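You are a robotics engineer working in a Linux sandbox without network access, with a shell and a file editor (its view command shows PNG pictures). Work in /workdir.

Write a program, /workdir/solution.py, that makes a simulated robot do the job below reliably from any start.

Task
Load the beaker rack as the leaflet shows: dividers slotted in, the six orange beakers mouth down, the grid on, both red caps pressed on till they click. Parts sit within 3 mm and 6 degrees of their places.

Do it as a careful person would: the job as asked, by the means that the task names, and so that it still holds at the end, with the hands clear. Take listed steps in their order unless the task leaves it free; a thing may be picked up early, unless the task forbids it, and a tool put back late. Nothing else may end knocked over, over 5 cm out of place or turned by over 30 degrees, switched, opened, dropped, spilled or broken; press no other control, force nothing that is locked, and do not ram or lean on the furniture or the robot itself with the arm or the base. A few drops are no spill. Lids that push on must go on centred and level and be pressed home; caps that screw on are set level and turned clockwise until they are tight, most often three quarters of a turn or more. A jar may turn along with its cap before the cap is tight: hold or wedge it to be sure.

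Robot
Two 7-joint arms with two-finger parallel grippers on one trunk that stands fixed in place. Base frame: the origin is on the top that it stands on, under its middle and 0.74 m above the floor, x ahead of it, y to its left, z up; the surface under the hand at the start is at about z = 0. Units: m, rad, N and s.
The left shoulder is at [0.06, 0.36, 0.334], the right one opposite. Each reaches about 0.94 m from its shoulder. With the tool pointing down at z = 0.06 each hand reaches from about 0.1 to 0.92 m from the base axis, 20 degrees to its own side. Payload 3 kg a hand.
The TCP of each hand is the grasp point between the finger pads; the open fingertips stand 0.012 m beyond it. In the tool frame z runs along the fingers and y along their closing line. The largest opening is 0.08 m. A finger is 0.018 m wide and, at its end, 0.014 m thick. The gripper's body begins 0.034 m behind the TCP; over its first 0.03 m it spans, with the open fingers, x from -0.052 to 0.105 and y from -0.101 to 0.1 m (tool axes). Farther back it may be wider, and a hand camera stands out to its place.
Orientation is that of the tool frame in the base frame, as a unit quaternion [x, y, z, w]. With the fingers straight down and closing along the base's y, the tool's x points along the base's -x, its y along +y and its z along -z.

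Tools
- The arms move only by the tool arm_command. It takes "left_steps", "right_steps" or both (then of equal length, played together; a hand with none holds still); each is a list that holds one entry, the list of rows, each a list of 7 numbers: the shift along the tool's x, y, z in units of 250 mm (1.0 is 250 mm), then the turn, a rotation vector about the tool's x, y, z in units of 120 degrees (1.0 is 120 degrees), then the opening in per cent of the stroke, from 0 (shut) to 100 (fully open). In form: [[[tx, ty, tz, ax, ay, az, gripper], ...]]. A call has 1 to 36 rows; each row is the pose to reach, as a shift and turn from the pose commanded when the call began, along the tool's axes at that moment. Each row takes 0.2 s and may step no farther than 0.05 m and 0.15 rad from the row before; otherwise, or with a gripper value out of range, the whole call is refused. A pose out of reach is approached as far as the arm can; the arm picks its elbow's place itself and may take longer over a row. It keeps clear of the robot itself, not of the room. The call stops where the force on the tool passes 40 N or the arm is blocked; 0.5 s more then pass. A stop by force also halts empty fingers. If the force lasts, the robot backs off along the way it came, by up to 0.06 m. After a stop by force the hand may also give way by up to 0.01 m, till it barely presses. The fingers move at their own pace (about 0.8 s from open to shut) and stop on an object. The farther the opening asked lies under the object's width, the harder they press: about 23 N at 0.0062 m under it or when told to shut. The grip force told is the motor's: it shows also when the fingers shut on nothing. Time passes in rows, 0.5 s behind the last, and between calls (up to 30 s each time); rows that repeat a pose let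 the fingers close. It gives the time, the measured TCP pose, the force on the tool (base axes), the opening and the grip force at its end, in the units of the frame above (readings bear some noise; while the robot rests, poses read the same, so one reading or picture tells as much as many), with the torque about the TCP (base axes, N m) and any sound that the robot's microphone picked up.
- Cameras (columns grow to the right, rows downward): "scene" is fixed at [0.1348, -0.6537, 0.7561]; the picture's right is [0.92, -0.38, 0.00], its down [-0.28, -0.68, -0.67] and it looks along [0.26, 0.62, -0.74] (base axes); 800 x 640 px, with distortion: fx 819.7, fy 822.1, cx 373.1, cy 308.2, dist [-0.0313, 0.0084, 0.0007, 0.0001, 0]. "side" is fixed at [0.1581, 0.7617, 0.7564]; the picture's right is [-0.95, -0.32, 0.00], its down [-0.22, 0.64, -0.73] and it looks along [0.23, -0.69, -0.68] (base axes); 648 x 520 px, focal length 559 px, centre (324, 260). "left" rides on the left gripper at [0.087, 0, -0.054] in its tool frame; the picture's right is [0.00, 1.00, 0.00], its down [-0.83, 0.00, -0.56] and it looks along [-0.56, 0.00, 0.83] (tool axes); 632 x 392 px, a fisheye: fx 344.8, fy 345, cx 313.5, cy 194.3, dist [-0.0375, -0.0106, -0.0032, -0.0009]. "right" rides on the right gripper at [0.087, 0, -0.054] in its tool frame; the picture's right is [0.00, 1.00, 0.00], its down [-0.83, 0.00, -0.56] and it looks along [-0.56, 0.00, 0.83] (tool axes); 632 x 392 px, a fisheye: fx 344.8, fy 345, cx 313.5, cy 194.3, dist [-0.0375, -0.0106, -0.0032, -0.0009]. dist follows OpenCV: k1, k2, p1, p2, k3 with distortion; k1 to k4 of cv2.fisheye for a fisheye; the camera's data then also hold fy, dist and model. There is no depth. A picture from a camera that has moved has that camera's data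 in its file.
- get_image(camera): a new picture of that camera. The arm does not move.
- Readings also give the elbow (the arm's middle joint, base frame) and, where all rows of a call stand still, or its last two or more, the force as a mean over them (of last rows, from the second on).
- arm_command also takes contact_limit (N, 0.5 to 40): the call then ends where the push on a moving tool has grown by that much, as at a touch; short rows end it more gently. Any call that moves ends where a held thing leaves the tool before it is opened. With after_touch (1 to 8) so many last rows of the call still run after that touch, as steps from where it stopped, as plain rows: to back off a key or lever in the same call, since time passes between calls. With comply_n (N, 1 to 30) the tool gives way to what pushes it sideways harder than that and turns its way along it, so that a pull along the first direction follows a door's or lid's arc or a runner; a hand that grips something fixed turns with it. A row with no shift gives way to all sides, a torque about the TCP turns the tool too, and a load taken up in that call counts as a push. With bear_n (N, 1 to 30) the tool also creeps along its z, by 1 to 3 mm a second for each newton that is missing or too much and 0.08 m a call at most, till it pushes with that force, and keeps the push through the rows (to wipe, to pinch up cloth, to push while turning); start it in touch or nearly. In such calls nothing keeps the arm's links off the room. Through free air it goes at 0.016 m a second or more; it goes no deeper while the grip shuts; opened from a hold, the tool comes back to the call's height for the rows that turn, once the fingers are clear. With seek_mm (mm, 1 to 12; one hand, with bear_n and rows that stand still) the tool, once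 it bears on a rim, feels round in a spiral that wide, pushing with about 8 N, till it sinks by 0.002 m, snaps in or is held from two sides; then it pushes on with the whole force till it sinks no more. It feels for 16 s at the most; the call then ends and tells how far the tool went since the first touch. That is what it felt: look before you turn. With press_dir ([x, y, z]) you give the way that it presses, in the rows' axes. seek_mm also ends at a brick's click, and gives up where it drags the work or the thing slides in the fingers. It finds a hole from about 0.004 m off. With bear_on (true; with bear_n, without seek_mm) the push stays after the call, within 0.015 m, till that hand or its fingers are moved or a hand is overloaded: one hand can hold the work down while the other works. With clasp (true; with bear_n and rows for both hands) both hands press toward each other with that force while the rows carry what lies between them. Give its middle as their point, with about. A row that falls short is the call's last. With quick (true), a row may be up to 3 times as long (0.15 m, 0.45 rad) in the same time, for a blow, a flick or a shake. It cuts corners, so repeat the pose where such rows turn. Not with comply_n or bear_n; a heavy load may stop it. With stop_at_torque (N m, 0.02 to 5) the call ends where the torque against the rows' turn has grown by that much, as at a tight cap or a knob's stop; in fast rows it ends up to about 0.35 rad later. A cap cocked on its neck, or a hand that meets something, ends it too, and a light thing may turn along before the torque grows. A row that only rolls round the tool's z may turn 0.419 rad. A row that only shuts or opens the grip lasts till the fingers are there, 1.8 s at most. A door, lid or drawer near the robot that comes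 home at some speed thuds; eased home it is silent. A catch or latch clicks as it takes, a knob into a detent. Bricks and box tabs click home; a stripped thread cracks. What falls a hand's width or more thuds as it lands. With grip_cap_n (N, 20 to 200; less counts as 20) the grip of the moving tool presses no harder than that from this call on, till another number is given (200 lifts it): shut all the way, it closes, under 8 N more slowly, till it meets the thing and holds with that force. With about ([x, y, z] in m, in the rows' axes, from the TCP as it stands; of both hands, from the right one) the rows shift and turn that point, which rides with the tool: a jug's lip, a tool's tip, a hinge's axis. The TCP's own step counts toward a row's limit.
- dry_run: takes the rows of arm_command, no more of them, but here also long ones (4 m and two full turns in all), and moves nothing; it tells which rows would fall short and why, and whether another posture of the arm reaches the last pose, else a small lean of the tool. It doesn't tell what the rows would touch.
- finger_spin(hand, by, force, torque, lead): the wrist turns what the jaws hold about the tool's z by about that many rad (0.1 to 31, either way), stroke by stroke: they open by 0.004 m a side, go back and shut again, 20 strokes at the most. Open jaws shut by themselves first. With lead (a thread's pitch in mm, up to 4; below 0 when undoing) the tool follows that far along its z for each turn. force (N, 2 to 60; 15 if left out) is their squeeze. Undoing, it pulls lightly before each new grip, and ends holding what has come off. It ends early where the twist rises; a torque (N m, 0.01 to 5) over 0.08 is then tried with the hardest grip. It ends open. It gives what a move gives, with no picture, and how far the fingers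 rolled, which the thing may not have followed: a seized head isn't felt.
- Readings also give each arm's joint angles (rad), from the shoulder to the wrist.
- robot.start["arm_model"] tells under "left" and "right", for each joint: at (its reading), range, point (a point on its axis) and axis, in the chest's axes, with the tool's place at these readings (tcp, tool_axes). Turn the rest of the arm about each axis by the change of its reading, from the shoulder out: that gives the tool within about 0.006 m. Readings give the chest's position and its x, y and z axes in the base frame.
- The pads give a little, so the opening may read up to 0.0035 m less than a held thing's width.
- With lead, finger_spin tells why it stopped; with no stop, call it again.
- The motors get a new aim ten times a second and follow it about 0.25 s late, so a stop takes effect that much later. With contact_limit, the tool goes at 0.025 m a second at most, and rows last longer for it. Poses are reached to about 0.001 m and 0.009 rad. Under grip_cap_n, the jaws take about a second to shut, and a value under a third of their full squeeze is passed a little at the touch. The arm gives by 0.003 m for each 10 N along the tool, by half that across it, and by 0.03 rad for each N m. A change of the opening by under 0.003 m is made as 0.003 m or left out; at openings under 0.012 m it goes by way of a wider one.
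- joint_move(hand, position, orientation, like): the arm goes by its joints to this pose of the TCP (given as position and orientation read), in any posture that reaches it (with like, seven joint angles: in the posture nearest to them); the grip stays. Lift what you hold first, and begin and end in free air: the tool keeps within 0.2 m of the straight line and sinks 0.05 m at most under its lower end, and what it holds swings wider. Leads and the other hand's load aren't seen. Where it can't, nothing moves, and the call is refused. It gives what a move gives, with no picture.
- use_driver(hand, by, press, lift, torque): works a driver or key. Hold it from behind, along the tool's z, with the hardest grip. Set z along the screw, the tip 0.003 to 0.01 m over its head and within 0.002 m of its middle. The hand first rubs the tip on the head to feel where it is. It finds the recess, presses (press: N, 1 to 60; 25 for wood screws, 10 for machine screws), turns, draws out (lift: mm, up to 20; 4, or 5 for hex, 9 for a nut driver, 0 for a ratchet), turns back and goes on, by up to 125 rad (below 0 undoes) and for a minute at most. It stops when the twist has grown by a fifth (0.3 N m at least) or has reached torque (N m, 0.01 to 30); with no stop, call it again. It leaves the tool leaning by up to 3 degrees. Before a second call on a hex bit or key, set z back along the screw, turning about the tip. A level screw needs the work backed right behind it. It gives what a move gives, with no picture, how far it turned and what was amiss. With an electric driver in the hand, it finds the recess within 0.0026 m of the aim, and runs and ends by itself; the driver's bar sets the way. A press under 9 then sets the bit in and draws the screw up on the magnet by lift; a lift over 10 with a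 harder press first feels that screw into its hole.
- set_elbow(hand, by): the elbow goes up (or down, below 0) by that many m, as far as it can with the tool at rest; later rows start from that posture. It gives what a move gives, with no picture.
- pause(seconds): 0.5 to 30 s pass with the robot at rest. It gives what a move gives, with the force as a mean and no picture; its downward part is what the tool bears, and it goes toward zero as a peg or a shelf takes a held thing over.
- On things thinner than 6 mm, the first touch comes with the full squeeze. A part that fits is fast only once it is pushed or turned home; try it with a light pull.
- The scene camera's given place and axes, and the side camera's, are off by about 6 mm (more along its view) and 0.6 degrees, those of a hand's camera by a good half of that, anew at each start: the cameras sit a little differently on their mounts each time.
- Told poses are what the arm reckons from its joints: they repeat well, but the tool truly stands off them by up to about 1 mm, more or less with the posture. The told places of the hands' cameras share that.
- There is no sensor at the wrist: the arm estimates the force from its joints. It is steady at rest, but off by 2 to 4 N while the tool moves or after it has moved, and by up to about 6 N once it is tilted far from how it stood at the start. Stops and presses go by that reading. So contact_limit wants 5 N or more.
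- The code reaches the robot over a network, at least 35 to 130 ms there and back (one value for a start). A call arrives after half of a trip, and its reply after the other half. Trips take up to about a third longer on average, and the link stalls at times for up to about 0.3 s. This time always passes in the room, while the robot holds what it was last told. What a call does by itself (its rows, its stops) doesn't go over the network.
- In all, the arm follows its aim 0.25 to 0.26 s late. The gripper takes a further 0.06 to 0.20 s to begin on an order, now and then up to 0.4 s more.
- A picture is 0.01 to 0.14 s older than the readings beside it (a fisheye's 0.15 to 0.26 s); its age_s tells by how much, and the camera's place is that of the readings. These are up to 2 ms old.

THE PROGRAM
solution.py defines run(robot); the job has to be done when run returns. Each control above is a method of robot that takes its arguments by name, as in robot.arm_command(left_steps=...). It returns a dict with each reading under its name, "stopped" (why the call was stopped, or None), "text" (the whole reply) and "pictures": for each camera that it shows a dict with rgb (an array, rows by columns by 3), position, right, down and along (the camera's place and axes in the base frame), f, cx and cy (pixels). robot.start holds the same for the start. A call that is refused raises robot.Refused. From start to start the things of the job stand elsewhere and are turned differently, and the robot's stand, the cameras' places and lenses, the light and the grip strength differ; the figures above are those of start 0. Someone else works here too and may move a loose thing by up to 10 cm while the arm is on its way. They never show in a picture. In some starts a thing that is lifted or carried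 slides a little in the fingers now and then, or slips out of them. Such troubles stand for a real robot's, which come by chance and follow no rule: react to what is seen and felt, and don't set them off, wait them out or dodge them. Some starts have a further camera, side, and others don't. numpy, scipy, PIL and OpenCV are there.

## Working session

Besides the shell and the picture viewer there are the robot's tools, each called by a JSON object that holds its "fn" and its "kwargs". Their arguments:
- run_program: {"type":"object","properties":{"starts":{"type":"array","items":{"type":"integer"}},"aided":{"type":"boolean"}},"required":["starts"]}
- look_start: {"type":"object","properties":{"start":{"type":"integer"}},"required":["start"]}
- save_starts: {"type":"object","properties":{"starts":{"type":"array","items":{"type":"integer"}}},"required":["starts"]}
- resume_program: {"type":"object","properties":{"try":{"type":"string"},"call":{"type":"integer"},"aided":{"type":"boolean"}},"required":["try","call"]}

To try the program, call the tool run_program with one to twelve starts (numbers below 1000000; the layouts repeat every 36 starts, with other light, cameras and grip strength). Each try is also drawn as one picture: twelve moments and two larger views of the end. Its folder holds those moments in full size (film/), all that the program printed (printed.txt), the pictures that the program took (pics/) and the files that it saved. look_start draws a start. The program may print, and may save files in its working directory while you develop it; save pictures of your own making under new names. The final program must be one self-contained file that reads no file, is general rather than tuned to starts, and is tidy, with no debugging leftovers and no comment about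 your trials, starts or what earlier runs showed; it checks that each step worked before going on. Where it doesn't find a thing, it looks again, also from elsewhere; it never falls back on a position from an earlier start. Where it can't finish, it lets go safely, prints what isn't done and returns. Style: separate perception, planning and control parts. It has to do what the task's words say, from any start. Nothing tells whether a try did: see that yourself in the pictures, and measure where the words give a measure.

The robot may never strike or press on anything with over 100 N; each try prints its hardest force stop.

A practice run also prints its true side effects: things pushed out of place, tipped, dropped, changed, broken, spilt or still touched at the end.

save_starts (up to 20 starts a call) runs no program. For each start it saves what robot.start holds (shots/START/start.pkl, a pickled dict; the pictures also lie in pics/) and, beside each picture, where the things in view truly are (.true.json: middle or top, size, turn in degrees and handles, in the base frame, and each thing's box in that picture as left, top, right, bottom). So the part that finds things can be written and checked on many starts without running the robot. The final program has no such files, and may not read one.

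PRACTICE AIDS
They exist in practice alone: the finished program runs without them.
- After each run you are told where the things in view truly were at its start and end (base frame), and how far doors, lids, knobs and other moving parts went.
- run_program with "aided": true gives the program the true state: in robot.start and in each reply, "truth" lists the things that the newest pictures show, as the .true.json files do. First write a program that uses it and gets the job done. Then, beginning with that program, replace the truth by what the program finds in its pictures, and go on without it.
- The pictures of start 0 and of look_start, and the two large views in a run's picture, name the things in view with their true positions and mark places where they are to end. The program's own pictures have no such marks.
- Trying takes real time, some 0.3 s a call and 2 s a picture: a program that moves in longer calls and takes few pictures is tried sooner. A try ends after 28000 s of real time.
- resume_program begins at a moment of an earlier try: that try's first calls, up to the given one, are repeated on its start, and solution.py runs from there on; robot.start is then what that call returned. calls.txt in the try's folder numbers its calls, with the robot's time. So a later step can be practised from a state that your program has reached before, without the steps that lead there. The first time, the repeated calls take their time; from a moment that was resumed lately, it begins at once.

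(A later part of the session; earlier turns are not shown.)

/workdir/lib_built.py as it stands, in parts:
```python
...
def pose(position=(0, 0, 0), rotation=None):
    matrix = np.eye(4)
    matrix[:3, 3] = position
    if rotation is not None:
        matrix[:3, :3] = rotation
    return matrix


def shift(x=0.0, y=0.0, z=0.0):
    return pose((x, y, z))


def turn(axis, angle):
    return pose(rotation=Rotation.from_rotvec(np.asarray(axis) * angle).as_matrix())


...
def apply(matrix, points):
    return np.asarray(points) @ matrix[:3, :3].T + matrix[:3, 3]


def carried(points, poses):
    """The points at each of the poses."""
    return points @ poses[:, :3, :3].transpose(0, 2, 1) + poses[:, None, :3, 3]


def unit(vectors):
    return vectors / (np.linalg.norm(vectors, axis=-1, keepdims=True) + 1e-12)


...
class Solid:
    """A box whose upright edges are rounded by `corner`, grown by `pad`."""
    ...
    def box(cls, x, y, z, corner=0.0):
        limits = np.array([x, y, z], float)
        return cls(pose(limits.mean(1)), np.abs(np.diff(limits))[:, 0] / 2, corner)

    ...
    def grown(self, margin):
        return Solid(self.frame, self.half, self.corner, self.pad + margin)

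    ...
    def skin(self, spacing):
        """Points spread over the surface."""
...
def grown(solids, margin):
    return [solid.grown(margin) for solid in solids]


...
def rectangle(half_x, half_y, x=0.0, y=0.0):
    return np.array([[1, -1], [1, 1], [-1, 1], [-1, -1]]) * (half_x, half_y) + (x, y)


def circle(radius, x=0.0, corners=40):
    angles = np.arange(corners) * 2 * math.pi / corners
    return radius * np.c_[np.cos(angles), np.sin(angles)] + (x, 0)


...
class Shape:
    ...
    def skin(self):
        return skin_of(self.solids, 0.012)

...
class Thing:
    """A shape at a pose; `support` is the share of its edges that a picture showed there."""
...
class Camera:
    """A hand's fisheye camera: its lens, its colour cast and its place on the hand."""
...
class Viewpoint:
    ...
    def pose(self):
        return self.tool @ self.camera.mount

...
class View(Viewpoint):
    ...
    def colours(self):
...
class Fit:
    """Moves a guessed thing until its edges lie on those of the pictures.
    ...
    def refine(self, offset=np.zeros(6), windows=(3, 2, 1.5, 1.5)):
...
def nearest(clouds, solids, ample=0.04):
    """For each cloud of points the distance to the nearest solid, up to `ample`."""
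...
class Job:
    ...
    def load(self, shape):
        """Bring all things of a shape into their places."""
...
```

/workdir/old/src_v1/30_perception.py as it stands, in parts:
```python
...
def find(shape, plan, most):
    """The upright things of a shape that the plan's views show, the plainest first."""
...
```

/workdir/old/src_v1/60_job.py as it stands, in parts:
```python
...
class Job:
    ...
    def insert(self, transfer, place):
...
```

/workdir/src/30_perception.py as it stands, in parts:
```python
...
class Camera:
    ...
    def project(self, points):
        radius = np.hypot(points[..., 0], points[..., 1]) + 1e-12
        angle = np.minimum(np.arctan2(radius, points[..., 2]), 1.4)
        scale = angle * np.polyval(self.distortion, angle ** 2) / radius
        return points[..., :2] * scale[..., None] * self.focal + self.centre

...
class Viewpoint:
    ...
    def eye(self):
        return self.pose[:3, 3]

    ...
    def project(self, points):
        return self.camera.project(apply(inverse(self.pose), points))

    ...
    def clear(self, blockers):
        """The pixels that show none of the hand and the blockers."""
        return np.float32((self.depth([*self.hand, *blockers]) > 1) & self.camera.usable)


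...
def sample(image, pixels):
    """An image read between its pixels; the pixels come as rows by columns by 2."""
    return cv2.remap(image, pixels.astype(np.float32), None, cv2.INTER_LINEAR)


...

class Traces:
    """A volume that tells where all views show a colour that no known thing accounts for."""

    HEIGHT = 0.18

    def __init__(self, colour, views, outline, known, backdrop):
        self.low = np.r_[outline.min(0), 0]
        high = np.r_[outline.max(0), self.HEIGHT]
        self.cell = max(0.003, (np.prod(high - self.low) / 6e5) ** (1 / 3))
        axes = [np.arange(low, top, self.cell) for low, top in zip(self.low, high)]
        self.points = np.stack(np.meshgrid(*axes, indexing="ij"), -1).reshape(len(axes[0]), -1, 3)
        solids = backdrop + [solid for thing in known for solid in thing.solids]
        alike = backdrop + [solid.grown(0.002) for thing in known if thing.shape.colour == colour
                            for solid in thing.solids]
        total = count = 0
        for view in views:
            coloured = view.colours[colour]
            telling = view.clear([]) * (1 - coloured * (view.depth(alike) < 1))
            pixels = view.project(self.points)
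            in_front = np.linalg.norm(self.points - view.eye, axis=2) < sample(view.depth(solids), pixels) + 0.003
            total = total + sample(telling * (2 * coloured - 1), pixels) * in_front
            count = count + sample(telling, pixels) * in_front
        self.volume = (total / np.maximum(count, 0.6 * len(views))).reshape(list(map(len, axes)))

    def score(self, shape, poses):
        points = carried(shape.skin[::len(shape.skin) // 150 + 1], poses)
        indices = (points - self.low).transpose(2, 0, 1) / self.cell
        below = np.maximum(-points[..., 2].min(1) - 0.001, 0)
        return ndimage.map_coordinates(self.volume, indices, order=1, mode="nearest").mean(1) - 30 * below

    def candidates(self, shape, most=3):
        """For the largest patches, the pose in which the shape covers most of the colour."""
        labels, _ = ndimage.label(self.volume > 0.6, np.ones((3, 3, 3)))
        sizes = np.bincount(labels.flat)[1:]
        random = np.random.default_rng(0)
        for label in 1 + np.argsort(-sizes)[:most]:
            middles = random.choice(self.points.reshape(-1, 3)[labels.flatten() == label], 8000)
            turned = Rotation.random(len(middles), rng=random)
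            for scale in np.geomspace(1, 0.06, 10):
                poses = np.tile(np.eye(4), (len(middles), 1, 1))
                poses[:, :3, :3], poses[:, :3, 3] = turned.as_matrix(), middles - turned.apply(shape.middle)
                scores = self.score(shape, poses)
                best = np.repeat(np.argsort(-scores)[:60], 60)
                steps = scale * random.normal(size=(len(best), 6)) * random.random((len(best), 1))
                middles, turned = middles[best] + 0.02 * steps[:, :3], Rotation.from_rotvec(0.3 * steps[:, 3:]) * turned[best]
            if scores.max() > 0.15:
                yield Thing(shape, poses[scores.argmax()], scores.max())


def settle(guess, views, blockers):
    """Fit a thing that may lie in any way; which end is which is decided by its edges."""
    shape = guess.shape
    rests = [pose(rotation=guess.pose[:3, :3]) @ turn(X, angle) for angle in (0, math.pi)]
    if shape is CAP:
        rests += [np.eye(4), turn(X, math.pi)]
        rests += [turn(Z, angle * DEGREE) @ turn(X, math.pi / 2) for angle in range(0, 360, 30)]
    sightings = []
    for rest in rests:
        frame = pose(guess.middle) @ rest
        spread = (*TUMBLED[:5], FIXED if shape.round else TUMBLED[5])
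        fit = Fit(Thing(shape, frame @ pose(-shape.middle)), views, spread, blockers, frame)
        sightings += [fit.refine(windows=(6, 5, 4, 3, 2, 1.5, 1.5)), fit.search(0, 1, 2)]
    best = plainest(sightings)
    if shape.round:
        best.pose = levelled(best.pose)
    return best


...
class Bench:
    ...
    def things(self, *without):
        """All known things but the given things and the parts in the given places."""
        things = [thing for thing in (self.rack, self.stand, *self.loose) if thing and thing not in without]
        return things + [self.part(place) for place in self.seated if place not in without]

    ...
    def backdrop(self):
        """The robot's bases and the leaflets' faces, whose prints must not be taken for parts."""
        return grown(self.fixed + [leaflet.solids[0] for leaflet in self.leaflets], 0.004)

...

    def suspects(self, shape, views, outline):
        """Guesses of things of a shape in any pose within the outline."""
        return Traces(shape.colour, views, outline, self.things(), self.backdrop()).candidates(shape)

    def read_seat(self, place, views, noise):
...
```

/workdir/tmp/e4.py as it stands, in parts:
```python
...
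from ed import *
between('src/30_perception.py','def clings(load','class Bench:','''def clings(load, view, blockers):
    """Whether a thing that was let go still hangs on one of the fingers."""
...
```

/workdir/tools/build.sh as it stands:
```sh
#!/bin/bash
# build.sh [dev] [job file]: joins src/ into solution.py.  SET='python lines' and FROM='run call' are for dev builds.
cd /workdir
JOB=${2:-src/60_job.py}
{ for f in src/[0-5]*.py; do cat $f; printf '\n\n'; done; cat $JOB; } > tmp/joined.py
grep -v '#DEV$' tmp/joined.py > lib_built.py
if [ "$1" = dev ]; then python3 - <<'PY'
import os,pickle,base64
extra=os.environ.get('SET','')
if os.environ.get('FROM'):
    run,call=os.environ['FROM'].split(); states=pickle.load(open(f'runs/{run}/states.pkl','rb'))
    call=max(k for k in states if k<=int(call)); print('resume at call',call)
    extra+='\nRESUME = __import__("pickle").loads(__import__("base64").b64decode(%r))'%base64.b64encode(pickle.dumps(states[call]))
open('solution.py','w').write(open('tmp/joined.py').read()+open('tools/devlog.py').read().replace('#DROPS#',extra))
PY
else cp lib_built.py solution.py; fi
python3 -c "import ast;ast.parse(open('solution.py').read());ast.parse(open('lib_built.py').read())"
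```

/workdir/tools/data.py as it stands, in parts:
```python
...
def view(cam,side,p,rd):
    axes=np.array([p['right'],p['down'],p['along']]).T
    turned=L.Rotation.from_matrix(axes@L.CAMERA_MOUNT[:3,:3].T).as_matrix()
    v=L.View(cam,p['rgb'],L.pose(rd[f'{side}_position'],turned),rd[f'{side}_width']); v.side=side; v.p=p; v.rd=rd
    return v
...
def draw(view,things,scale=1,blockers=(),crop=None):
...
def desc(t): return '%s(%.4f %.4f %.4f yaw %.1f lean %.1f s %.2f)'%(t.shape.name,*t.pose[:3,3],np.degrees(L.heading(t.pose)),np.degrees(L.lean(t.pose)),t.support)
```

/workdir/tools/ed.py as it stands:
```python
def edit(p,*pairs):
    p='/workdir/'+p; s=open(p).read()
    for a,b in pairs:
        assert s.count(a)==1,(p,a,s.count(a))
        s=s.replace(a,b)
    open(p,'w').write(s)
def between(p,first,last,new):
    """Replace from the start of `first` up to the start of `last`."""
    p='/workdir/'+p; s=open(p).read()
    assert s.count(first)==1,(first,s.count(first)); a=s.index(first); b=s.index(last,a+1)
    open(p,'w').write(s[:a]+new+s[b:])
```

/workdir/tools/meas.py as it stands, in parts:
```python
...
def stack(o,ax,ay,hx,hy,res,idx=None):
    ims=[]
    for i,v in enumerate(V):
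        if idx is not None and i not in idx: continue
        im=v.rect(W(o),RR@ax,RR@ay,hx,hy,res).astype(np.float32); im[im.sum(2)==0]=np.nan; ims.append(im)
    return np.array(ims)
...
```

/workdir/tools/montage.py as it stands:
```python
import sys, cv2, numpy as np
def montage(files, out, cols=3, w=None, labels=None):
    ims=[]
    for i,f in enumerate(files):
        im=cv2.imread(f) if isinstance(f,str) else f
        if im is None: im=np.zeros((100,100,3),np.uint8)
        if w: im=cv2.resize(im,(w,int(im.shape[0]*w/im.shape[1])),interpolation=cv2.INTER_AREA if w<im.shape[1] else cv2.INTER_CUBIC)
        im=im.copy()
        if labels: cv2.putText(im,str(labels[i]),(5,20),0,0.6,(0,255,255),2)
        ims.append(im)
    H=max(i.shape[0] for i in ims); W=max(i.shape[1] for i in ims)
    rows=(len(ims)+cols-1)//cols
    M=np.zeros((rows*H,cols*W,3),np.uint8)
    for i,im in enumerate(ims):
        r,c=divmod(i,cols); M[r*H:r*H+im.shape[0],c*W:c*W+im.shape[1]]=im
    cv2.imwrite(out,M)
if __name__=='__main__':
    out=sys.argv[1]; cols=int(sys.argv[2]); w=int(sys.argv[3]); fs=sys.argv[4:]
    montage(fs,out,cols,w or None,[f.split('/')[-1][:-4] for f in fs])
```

View /workdir/tmp/a1.png

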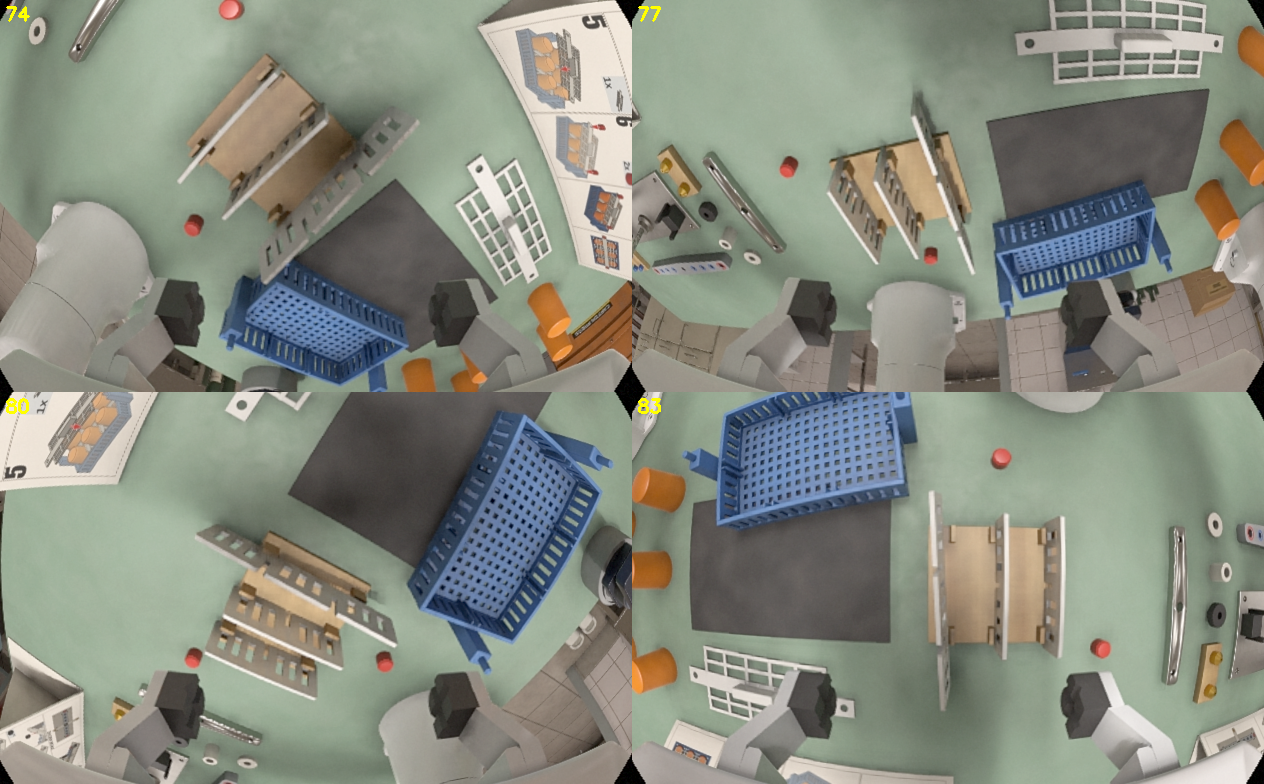

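View /workdir/tmp/a2.png

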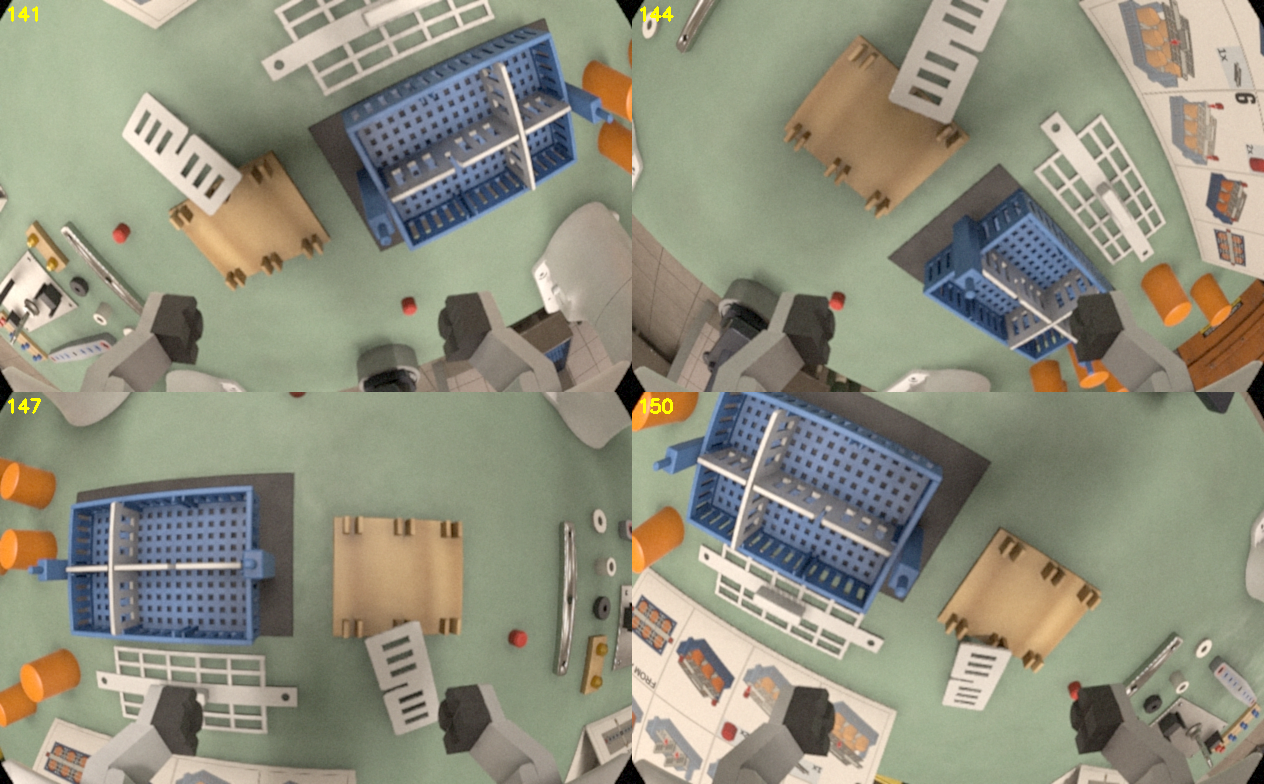

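```bash
cd /workdir; export PYTHONPATH=$PYTHONPATH:/workdir OMP_NUM_THREADS=1 OPENBLAS_NUM_THREADS=1; cat tools/state.py; cat tools/dump.py | head -40; cat > tools/case.py <<'E'
"""A job's state at a call of a recorded try, with the views taken in a range of calls."""
import sys,pickle,glob,cv2,numpy as np
sys.path.insert(0,'/workdir/tools'); sys.path.insert(0,'/workdir')
import lib_built as L, data, state
np.set_printoptions(precision=1,suppress=True,linewidth=200)
def case(run,call,first,last):
    bench,arms,planner,d=state.load(run,call)
    lg=data.log(run); files=[f for f in sorted(glob.glob(f'/workdir/runs/{run}/pics/*.png'),key=lambda f:int(f.split('/')[-1].split('_')[0])) if '/000_' not in f]
    F=dict(zip([k for k,e in enumerate(lg) if e[0]=='get_image'],files[-sum(e[0]=='get_image' for e in lg):]))
    cams={}; views=[]; rd=lg[0][2]
    for k,(n,kw,r) in enumerate(lg[:last+1]):
        if n=='get_image' and k>=first:
            side=kw['camera']; p=dict(r['pictures'][side],rgb=cv2.imread(F[k])[...,::-1].copy())
            if side not in cams:
                cams[side]=L.Camera(p); cams[side].mount,cams[side].gains=d['hands'][side][:2]
            views.append(data.view(cams[side],side,p,rd)); views[-1].k=k
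        elif 'left_position' in r: rd=r
    return bench,planner,views,d
E
python3 - <<'E'
import sys; sys.path.insert(0,'tools')
from case import *
from montage import montage
ims=[]
for run,c,a,b in (('026_start22',69,70,83),('026_start1',136,137,150)):
    bench,pl,views,d=case(run,c,a,b)
    for v in views:
        im=np.clip(v.rgb,0,255).astype(np.uint8)[...,::-1].copy()
        im=(im*0.6).astype(np.uint8)
        im[v.colours['pale']>0]=(255,255,255); im[v.colours['dark']>0]=(160,0,160)
        ims.append(im)
montage(ims,'tmp/a.png',3,500)
E
```

```text
import pickle, lib_built as L
def load(name, call=None):
    if call is None: s=pickle.load(open(f'/workdir/tmp/state_{name}.pkl','rb'))
    else:
        S=pickle.load(open(f'/workdir/runs/{name}/states.pkl','rb')); s=S[max(k for k in S if k<=call)]
    S={x.name:x for x in (L.RACK,L.STAND,L.LEAFLET,*L.ORDER)}
    T=lambda t:L.Thing(S[t[0]],t[1])
    arms={side:L.Arm(s['start'],side) for side in L.SIDES}
    b=L.Bench(L.fixed_solids([a.shoulder for a in arms.values()]))
    b.table,b.bare,b.leaflets,b.rack,b.stand,b.loose=s['table'],s['bare'],[T(t) for t in s['leaflets']],T(s['rack']),T(s['stand']),[T(t) for t in s['loose']]
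    b.seated={L.PLACES[k]:v for k,v in s['seated'].items()}; b.unknown_height=0
    P=L.Planner(arms,b); P.shunned=s['shunned']
    return b,arms,P,s
"""dump.py RUN [until]: saves every fit of a try as plain data (tmp/fits_RUN.pkl)."""
import sys; sys.path.insert(0,'tools')
from replay import *
import inspect
run=sys.argv[1]; out=[]
def hook(m):
    oldv=m.View.__init__
    def vi(self,camera,rgb,tool,opening):
        oldv(self,camera,rgb,tool,opening); self.k=m.REC._robot.k; self.opening=opening; self.side=m.REC._robot.log[self.k][1]['camera']
    m.View.__init__=vi
    sol=lambda S:[(s.frame,s.half,s.corner,s.pad) for s in S]
    old=m.Fit.search
    def search(self,*fr):
        r=old(self,*fr)
        out.append(dict(k=m.REC._robot.k,stack=[f.function for f in inspect.stack(0)[1:5]],shape=self.guess.shape.name,guess=self.guess.pose,spread=self.spread,frame=self.frame,freedoms=fr,
            blockers=sol(self.blockers),views=[dict(k=v.k,side=v.side,file=m.REC._robot.files[v.k],tool=v.tool,opening=v.opening,mount=v.camera.mount,gains=v.camera.gains,hand=sol(v.hand)) for v in self.views],
            pose=r.pose,support=r.support,count=r.count))
        return r
    m.Fit.search=search
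replay(run,int(sys.argv[2]) if len(sys.argv)>2 else 9999,hook=hook)
pickle.dump(out,open(f'tmp/fits_{run}.pkl','wb')); print(run,len(out))
```

View /workdir/tmp/a.png

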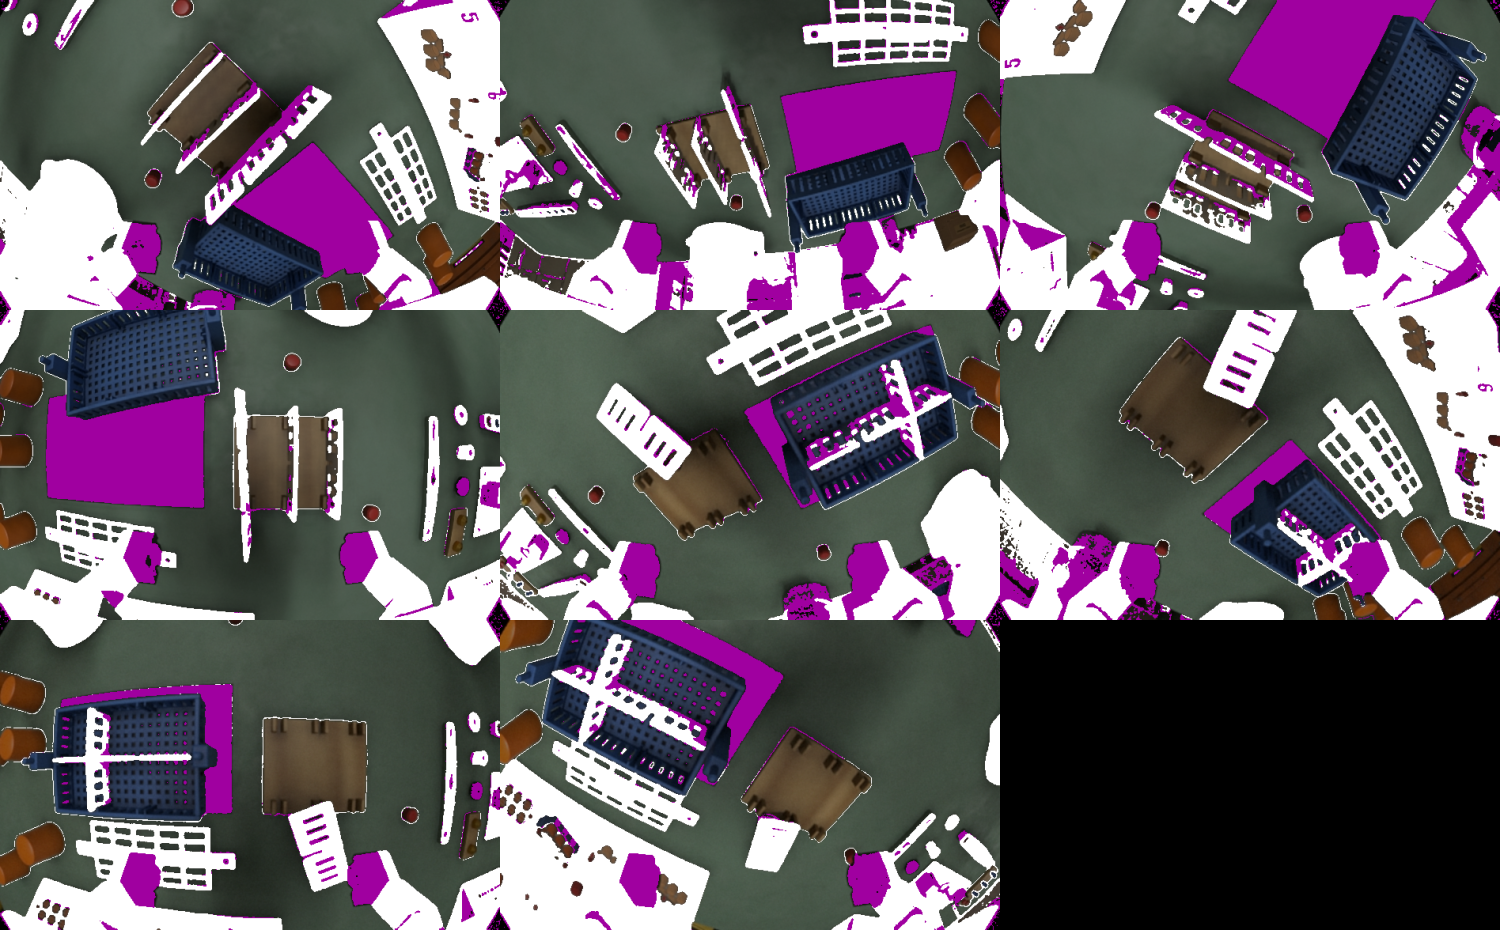

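```bash
cd /workdir; export PYTHONPATH=$PYTHONPATH:/workdir OMP_NUM_THREADS=1 OPENBLAS_NUM_THREADS=1; cp -r src old/src_026; cat tmp/drops.py; cat tools/ed.py; grep -l "left the tool" runs/*/notes.txt | while read f; do grep -A1 "left the tool" $f | grep SETBACK | sed "s|^|$(dirname $f | cut -d/ -f2) |"; done | cut -c1-120
```

```text
import pickle,glob,numpy as np,sys
np.set_printoptions(precision=3,suppress=True,linewidth=200)
for f in sorted(glob.glob('runs/*/log.pkl')):
    try: lg=pickle.load(open(f,'rb'))
    except Exception as e: continue
    for k,(n,kw,r) in enumerate(lg):
        if 'left the tool' in str(r.get('stopped')):
            side='left' if 'left_steps' in kw or kw.get('hand')=='left' else 'right'
            j=k-1
            while j>0 and not (lg[j][0]=='arm_command' and side+'_steps' in lg[j][1] and lg[j][1][side+'_steps'][0][-1][6]>5): j-=1
            j+=1
            while side+'_position' not in lg[j][2]: j+=1
            p0=np.array(lg[j][2][side+'_position']); p=np.array(r[side+'_position'])
            print(f.split('/')[1],k,'w0 %.3f'%lg[j][2][side+'_width'],'from',p0,'moved',p-p0,'dt %.1f'%(r['time']-lg[j][2]['time']),r.get('heard'))
def edit(p,*pairs):
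    p='/workdir/'+p; s=open(p).read()
    for a,b in pairs:
        assert s.count(a)==1,(p,a,s.count(a))
        s=s.replace(a,b)
    open(p,'w').write(s)
def between(p,first,last,new):
    """Replace from the start of `first` up to the start of `last`."""
    p='/workdir/'+p; s=open(p).read()
    assert s.count(first)==1,(first,s.count(first)); a=s.index(first); b=s.index(last,a+1)
    open(p,'w').write(s[:a]+new+s[b:])
011_start0 #54 SETBACK the right arm was stopped: stopped in row 6 (right hand): the held thing left the tool; the comma
011_start0 #244 SETBACK the left arm was stopped: stopped in row 6 (left hand): the held thing left the tool; the comman
011_start7 #78 SETBACK the left arm was stopped: stopped in row 5 (left hand): the held thing left the tool; the command
024_start0 #387 SETBACK the grid is lost [478.6  78.5 110.7]
024_start1 #239 SETBACK the beaker is lost [ 299.  -419.6  120.1]
024_start1 #332 SETBACK the beaker is lost [ 303.8 -540.   233.7]
024_start1 #428 SETBACK the beaker is lost [ 387.1 -465.8   70.3]
024_start7 #280 SETBACK the beaker is lost [ 458.  -224.2  114.3]
024_start9 #138 SETBACK the short divider is lost [362.6 230.2  87.9]
026_start1 #136 SETBACK the short divider is lost [380.2 -59.  207.8]
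026_start22 #69 SETBACK the long divider is lost [334.  228.5 194.4]
026_start4 #282 SETBACK the beaker is lost [ 192.3 -405.5  116.8]
```

```bash
cd /workdir; export PYTHONPATH=$PYTHONPATH:/workdir OMP_NUM_THREADS=1 OPENBLAS_NUM_THREADS=1; python3 - <<'E'
import sys; sys.path.insert(0,'tools')
from ed import *
between('src/30_perception.py','class Traces:','def settle(','''class Traces:
    """Where the views show a colour that no known thing accounts for."""

    HEIGHT = 0.15

    def __init__(self, colour, views, outline, known, backdrop, table):
        self.views, self.low = views, np.r_[outline.min(0), 0]
        high = np.r_[outline.max(0), self.HEIGHT]
        self.cell = max(0.003, (np.prod(high - self.low) / 6e5) ** (1 / 3))
        axes = [np.arange(low, top, self.cell) for low, top in zip(self.low, high)]
        self.points = np.stack(np.meshgrid(*axes, indexing="ij"), -1)
        solids = backdrop + [solid for thing in known for solid in thing.solids]
        alike = backdrop + grown([solid for thing in known if thing.shape.colour == colour for solid in thing.solids], 0.002)
        self.room = np.minimum(nearest(self.points.reshape(-1, 1, 3), solids).reshape(self.points.shape[:3]), axes[2])
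        self.images = []
        for view in views:
            coloured = view.colours[colour]
            foreign = (view.depth(alike) < 2) | (view.depth([table]) > 2)
            telling = view.clear([]) * (1 - coloured * foreign) * (1 - view.colours["dark"])
            self.images.append(np.dstack([telling * (2 * coloured - 1), telling, view.depth(solids)]))

    def evidence(self, points):
        """For each view and point: 1 where it has the colour, -1 where another, 0 where it cannot tell."""
        for view, image in zip(self.views, self.images):
            votes, telling, depth = sample(image, view.project(points)).transpose(2, 0, 1)
            in_front = np.linalg.norm(points - view.eye, axis=2) < depth + 0.003
            yield votes * in_front, telling * in_front

    def score(self, shape, poses):
        """How much of the colour the shape covers at the poses, if it rests on something there."""
        points = carried(shape.skin[::len(shape.skin) // 100 + 1], poses)
        squeeze = np.linalg.inv(np.cov(shape.skin.T))
        total = weights = 0
        for view, (votes, _) in zip(self.views, self.evidence(points)):
            sights = unit(((view.eye - points.mean(1))[:, None] @ poses[:, :3, :3])[:, 0])
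            breadth = np.sqrt((sights @ squeeze * sights).sum(1) / np.linalg.eigvalsh(squeeze)[-1])
            total = total + votes.mean(1) * (0.25 + 0.75 * breadth)
        room = ndimage.map_coordinates(self.room, (points - self.low).transpose(2, 0, 1) / self.cell, order=1, mode="nearest")
        sunk = np.maximum(-points[..., 2].min(1) - 0.001, 0)
        return total / len(self.views) - 30 * sunk - 15 * np.maximum(room.min(1) - 0.004, 0)

    def candidates(self, shape, spot, most=4):
        """For the largest patches near the spot, the pose in which the shape covers most of the colour."""
        votes, telling = np.sum(list(self.evidence(self.points.reshape(len(self.points), -1, 3))), axis=0)
        agreed = (votes > 0.6 * np.maximum(telling, 0.6 * len(self.views))).reshape(self.room.shape)
        labels, _ = ndimage.label(agreed & (self.room < 0.06), np.ones((3, 3, 3)))
        closeness = 1 / (1 + (np.linalg.norm((self.points - spot)[..., :2], axis=-1) / 0.12) ** 2)
        sizes = np.bincount(labels.flat, closeness.flat)[1:]
        random = np.random.default_rng(0)
        for label in 1 + np.argsort(-sizes)[:most]:
            middles = random.choice(self.points[labels == label], 8000)
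            turned = Rotation.random(len(middles), rng=random)
            for scale in np.geomspace(1, 0.06, 12):
                poses = np.tile(np.eye(4), (len(middles), 1, 1))
                poses[:, :3, :3], poses[:, :3, 3] = turned.as_matrix(), middles - turned.apply(shape.middle)
                scores = self.score(shape, poses)
                best = np.repeat(np.argsort(-scores)[:50], 50)
                steps = scale * random.normal(size=(len(best), 6)) * random.random((len(best), 1))
                middles, turned = middles[best] + 0.02 * steps[:, :3], Rotation.from_rotvec(0.3 * steps[:, 3:]) * turned[best]
            if scores.max() > 0.05:
                yield Thing(shape, poses[scores.argmax()], scores.max())


''')
edit('src/30_perception.py',('''    def suspects(self, shape, views, outline):
        """Guesses of things of a shape in any pose within the outline."""
        return Traces(shape.colour, views, outline, self.things(), self.backdrop()).candidates(shape)
''','''    def suspects(self, shape, views, spot):
        """Sightings of what may be things of a shape, in any pose round the spot; the plainest come first."""
        low, high = self.table.min(0), self.table.max(0)
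        table = Solid.box((low[0], high[0]), (low[1], high[1]), (-0.01, 0))
        outline = np.clip(rectangle(0.25, 0.25, *spot[:2]), low, high)
        traces = Traces(shape.colour, views, outline, self.things(), self.backdrop(), table)
        found = []
        for guess in traces.candidates(shape, spot):
            found.append(settle(guess, views, self.solids()))
            found[-1].guess = guess  #DEV
        return sorted(found, key=lambda sighting: -sighting.support)
'''))
E
tools/build.sh dev
cat > tools/find.py <<'E'
"""find.py RUN:call:first:last:shape:x:y ...: runs the finder on recorded views and draws the best sighting."""
import sys,time; sys.path.insert(0,'/workdir/tools')
from case import *
from montage import montage
ims=[]
for a in sys.argv[1:]:
    run,c,first,last,name,x,y=a.split(':'); shape={s.name[0] if s.name!='cap' else 'c':s for s in L.ORDER}[name]
    bench,pl,views,d=case(run,int(c),int(first),int(last)); t=time.time()
    found=bench.suspects(shape,views,np.array([float(x),float(y),0.03]))
    print(run,c,'%.0fs'%(time.time()-t))
    for s in found: print('   ',data.desc(s.guess),'->',data.desc(s),s.count)
    for v in views: ims.append(data.draw(v,[found[0].guess] if 'G' in __import__('os').environ else found[:1],2,crop=(500,380)) if found else np.zeros((380,500,3),np.uint8))
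montage(ims,'/workdir/tmp/a.png',4,375)
E
python3 tools/find.py 026_start22:69:70:83:l:0.334:0.228 026_start1:136:137:150:s:0.38:-0.06
```

```text
026_start22 69 13sTraceback (most recent call last):
  File "/workdir/tools/find.py", line 11, in <module>
    for s in found: print('   ',data.desc(s.guess),'->',data.desc(s),s.count)
                                          ^^^^^^^
AttributeError: 'Sighting' object has no attribute 'guess'
```

View /workdir/tmp/a.png

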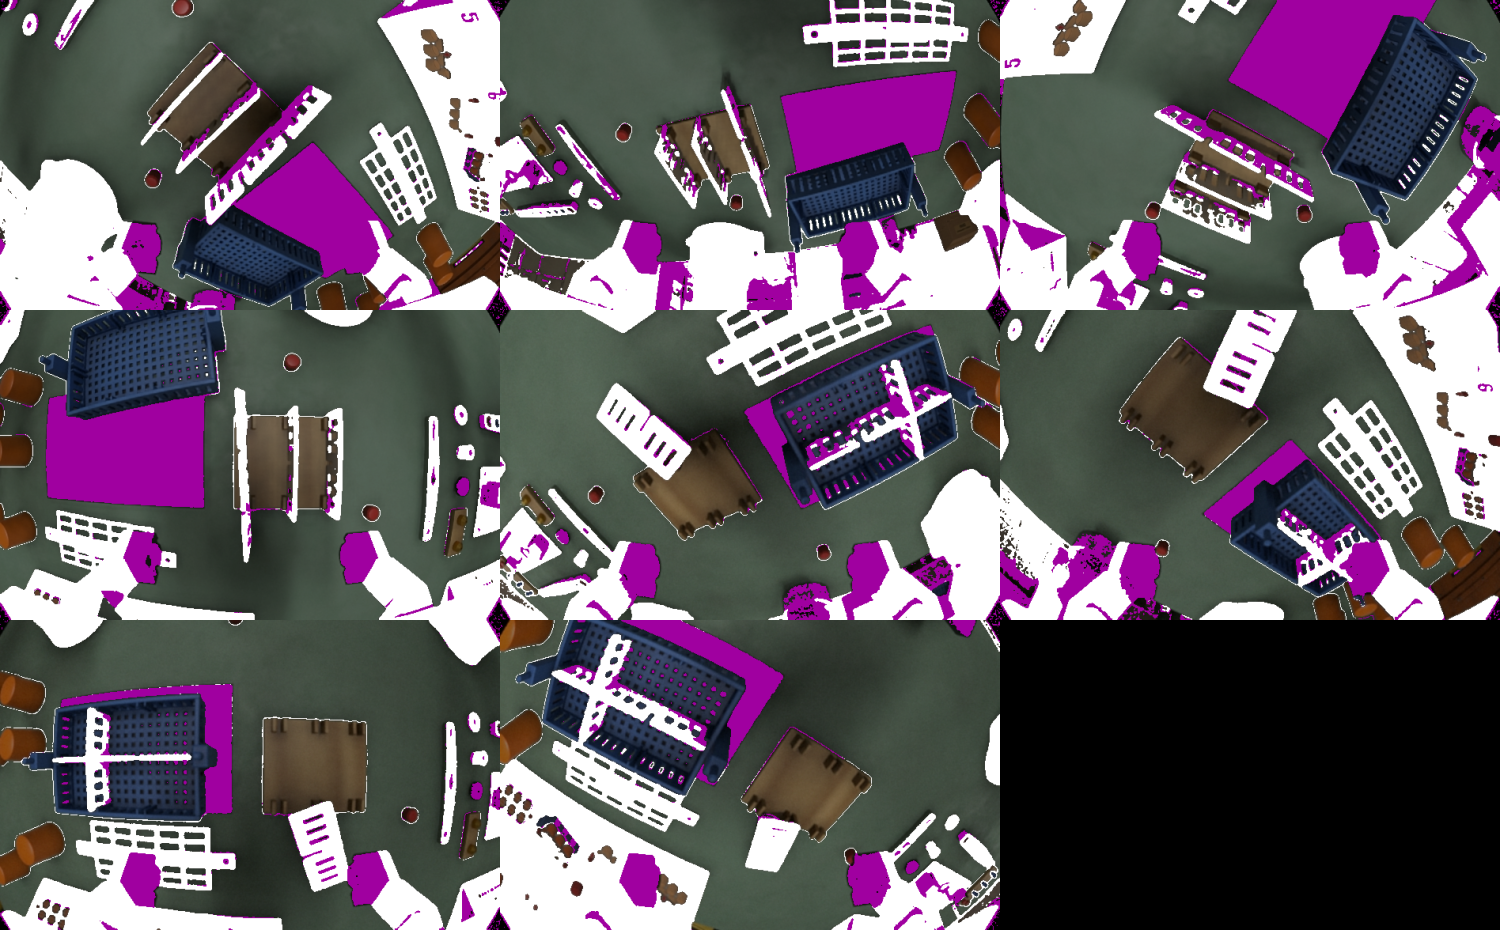

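```bash
cd /workdir; export PYTHONPATH=$PYTHONPATH:/workdir OMP_NUM_THREADS=1 OPENBLAS_NUM_THREADS=1; python3 - <<'E'
import sys; sys.path.insert(0,'tools')
from ed import *
edit('src/30_perception.py',('''        found = []
        for guess in traces.candidates(shape, spot):
            found.append(settle(guess, views, self.solids()))
            found[-1].guess = guess  #DEV
''','''        found = [settle(guess, views, self.solids()) for guess in traces.candidates(shape, spot)]
'''))
edit('tools/find.py',('ims=[]\n','''ims=[]
_s=L.settle
def settle(g,*a):
    r=_s(g,*a); r.guess=g; return r
L.settle=settle
'''))
E
tools/build.sh dev
python3 tools/find.py 026_start22:69:70:83:l:0.334:0.228 026_start1:136:137:150:s:0.38:-0.06
```

```text
026_start22 69 12s
    long divider(0.3596 0.5225 0.0110 yaw -177.8 lean 53.7 s 0.18) -> long divider(0.3564 0.4895 0.0332 yaw 0.4 lean 131.8 s 0.75) 541
    long divider(0.4391 0.4643 0.0584 yaw -1.9 lean 76.9 s 0.06) -> long divider(0.3886 0.4495 0.0661 yaw -179.9 lean 102.6 s 0.73) 434
    long divider(0.3470 0.2248 0.0359 yaw 1.7 lean 11.4 s 0.25) -> long divider(0.3485 0.2243 0.0324 yaw 1.4 lean 12.0 s 0.57) 1048
    long divider(0.3475 0.2246 0.0367 yaw 1.8 lean 11.9 s 0.25) -> long divider(0.3478 0.2253 0.0313 yaw 1.4 lean 13.0 s 0.55) 1047
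026_start1 136 10s
    short divider(0.4377 0.0588 0.0182 yaw -86.8 lean 93.5 s 0.68) -> short divider(0.4543 0.0119 0.0165 yaw 101.6 lean 88.0 s 0.86) 627
    short divider(0.3743 0.2614 0.0210 yaw -178.7 lean 59.7 s 0.20) -> short divider(0.3761 0.2636 0.0216 yaw -179.1 lean 60.0 s 0.81) 449
    short divider(0.4033 0.0228 0.0504 yaw 22.4 lean 67.6 s 0.27) -> short divider(0.4030 0.0270 0.0448 yaw 25.0 lean 65.4 s 0.44) 616
```

View /workdir/tmp/a.png

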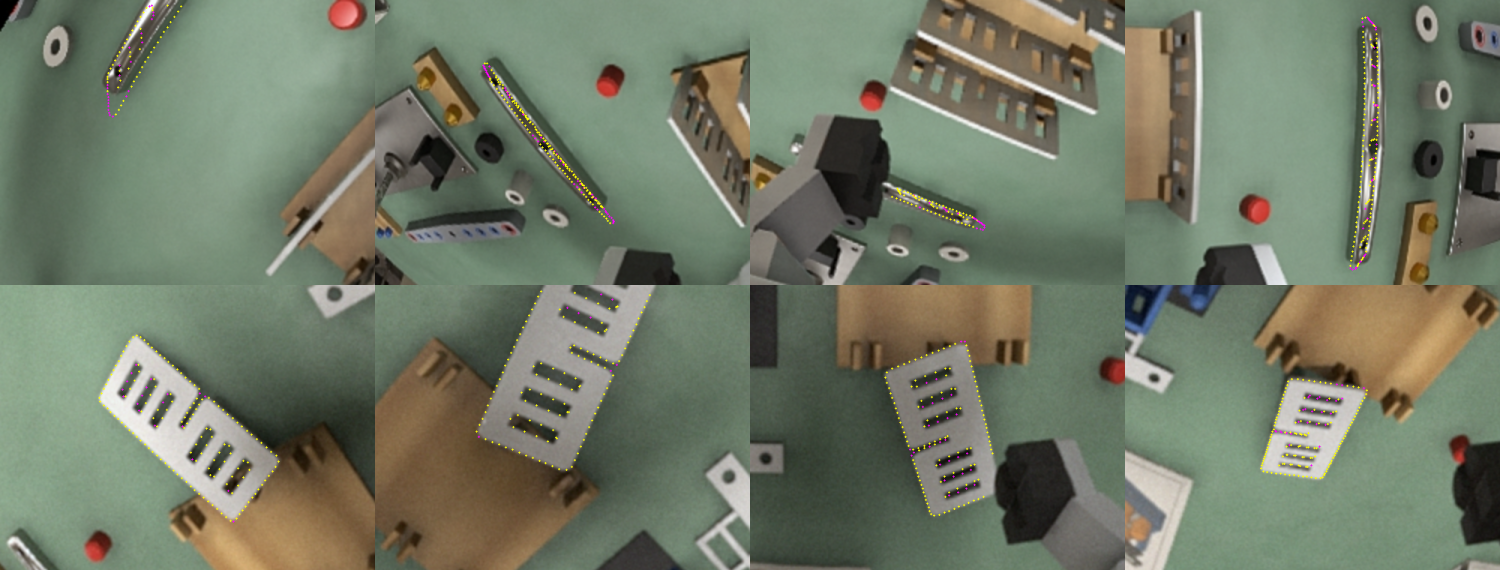

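```bash
cd /workdir; export PYTHONPATH=$PYTHONPATH:/workdir OMP_NUM_THREADS=1 OPENBLAS_NUM_THREADS=1; sed -i 's/return sorted(found, key=lambda sighting: -sighting.support)$/return sorted(found, key=lambda sighting: -sighting.support ** 2 * sighting.count)/' src/30_perception.py; tools/build.sh dev; sed -i 's/crop=(500,380))/crop=(750,500))/; s/montage(ims,.\/workdir\/tmp\/a.png.,4,375)/montage(ims,"\/workdir\/tmp\/a.png",*((4,375) if len(ims)>4 else (2,750)))/; s/np.zeros((380,500,3)/np.zeros((500,750,3)/; s/found\[:1\],2,/found[:1],3,/' tools/find.py; python3 tools/find.py 026_start22:69:70:83:l:0.334:0.228
```

```text
026_start22 69 12s
    long divider(0.3470 0.2248 0.0359 yaw 1.7 lean 11.4 s 0.25) -> long divider(0.3485 0.2243 0.0324 yaw 1.4 lean 12.0 s 0.57) 1048
    long divider(0.3475 0.2246 0.0367 yaw 1.8 lean 11.9 s 0.25) -> long divider(0.3478 0.2253 0.0313 yaw 1.4 lean 13.0 s 0.55) 1047
    long divider(0.3596 0.5225 0.0110 yaw -177.8 lean 53.7 s 0.18) -> long divider(0.3564 0.4895 0.0332 yaw 0.4 lean 131.8 s 0.75) 541
    long divider(0.4391 0.4643 0.0584 yaw -1.9 lean 76.9 s 0.06) -> long divider(0.3886 0.4495 0.0661 yaw -179.9 lean 102.6 s 0.73) 434
```

View /workdir/tmp/a.png

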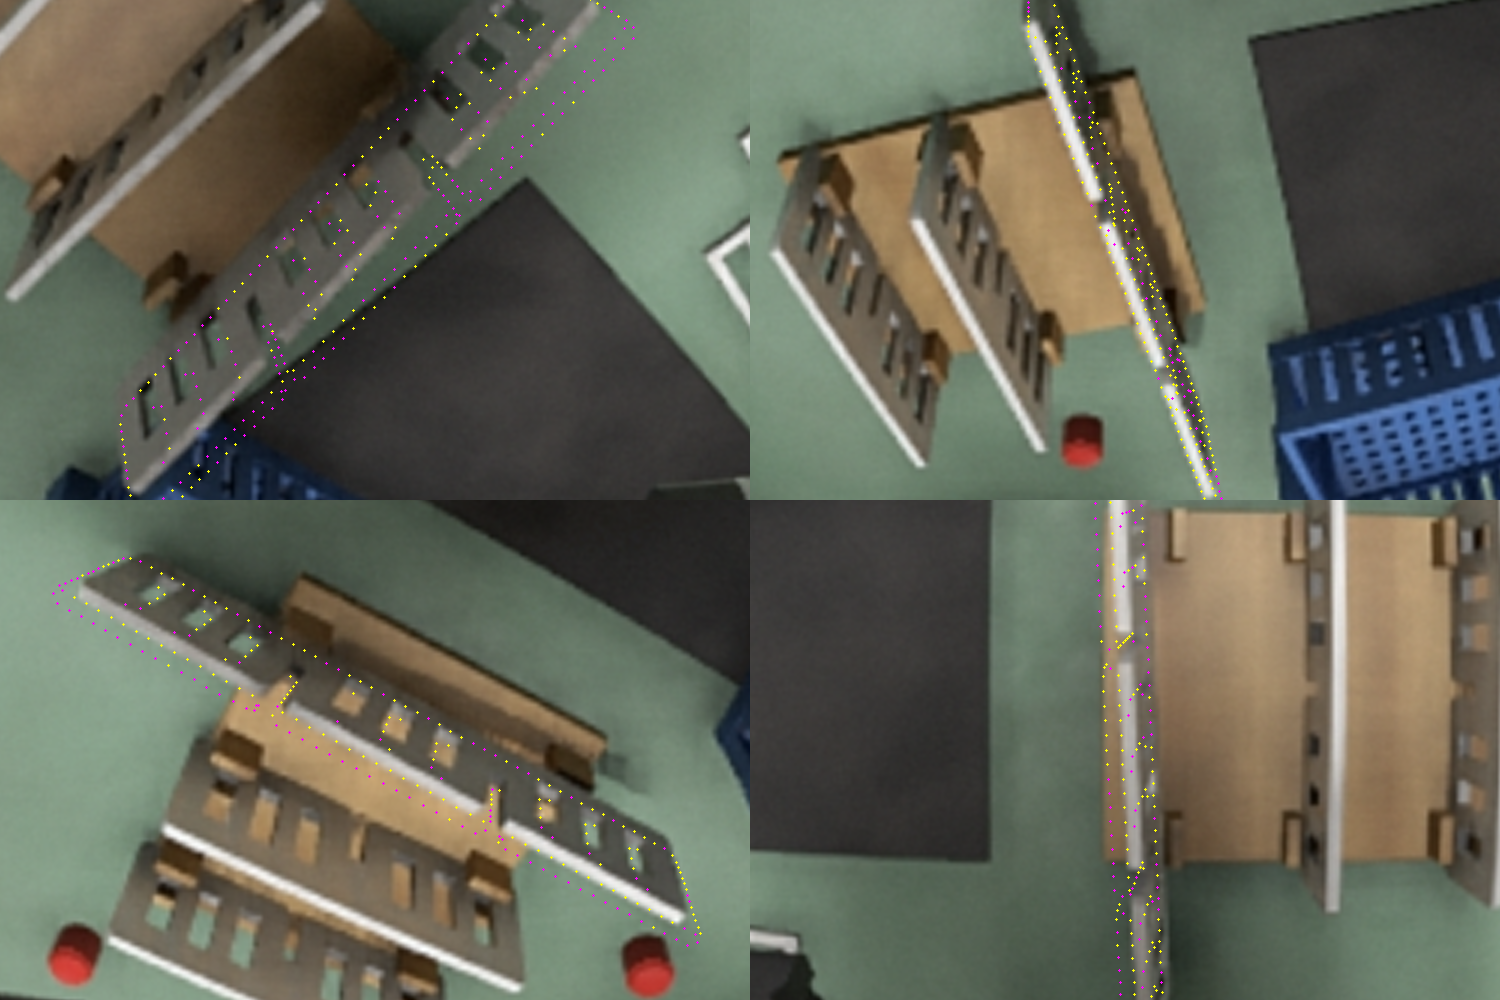

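```bash
cd /workdir; export PYTHONPATH=$PYTHONPATH:/workdir OMP_NUM_THREADS=1 OPENBLAS_NUM_THREADS=1; cat > tmp/t1.py <<'E'
import sys,time; sys.path.insert(0,'/workdir/tools')
from case import *
from montage import montage
bench,pl,views,d=case('026_start22',69,70,83)
low, high = bench.table.min(0), bench.table.max(0)
table = L.Solid.box((low[0], high[0]), (low[1], high[1]), (-0.01, 0))
spot=np.array([.334,.228,.03]); outline = np.clip(L.rectangle(0.25, 0.25, *spot[:2]), low, high)
T=L.Traces('pale',views,outline,bench.things(),bench.backdrop(),table)
g=[c for c in T.candidates(L.LONG_DIVIDER,spot) if abs(c.pose[1,3]-.22)<.02][0]
res=[]
t=time.time()
for dz in (0,-.005,-.01,-.015):
  for r in (-.1,0,.1):
    G=L.Thing(g.shape,L.shift(z=dz)@g.pose@L.turn(L.X,r))
    s=L.Fit(G,views,L.TUMBLED,bench.solids(),L.pose(G.middle)@L.pose(rotation=G.pose[:3,:3])).refine(windows=(6,5,4,3,2,1.5,1.5))
    res.append(s); print(dz,r,data.desc(s),s.count,T.score(g.shape,s.pose[None]))
print(time.time()-t, T.score(g.shape,g.pose[None]))
s=max(res,key=lambda s:s.support)
ims=[]
for v,im in zip(views,T.images):
    a=np.repeat((127+127*im[...,:1]).astype(np.uint8),3,2).copy()
    for p in v.project(s.skin): cv2.circle(a,(int(p[0]),int(p[1])),0,(0,0,255))
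    ims.append(a)
montage(ims,'tmp/a.png',2,700)
E
python3 tmp/t1.py
```

```text
0 -0.1 long divider(0.3485 0.2236 0.0336 yaw 3.1 lean 10.2 s 0.54) 1014 [0.1]
0 0 long divider(0.3479 0.2253 0.0313 yaw 1.4 lean 12.9 s 0.55) 1048 [0.2]
0 0.1 long divider(0.3471 0.2258 0.0313 yaw 0.8 lean 16.3 s 0.53) 1061 [0.1]
-0.005 -0.1 long divider(0.3471 0.2245 0.0274 yaw 2.1 lean 11.1 s 0.56) 995 [0.2]
-0.005 0 long divider(0.3454 0.2269 0.0171 yaw 1.8 lean 11.8 s 0.85) 990 [0.]
-0.005 0.1 long divider(0.3474 0.2254 0.0300 yaw 0.6 lean 14.9 s 0.51) 1058 [0.1]
-0.01 -0.1 long divider(0.3454 0.2269 0.0171 yaw 1.8 lean 11.8 s 0.85) 990 [0.]
-0.01 0 long divider(0.3454 0.2269 0.0171 yaw 1.8 lean 11.8 s 0.85) 990 [0.]
-0.01 0.1 long divider(0.3462 0.2247 0.0250 yaw 1.5 lean 13.0 s 0.52) 1037 [0.1]
-0.015 -0.1 long divider(0.3454 0.2269 0.0171 yaw 1.8 lean 11.8 s 0.85) 990 [0.]
-0.015 0 long divider(0.3454 0.2269 0.0171 yaw 1.8 lean 11.8 s 0.85) 990 [0.]
-0.015 0.1 long divider(0.3448 0.2270 0.0173 yaw 1.0 lean 14.6 s 0.65) 1046 [0.]
2.6525461673736572 [0.3]
```

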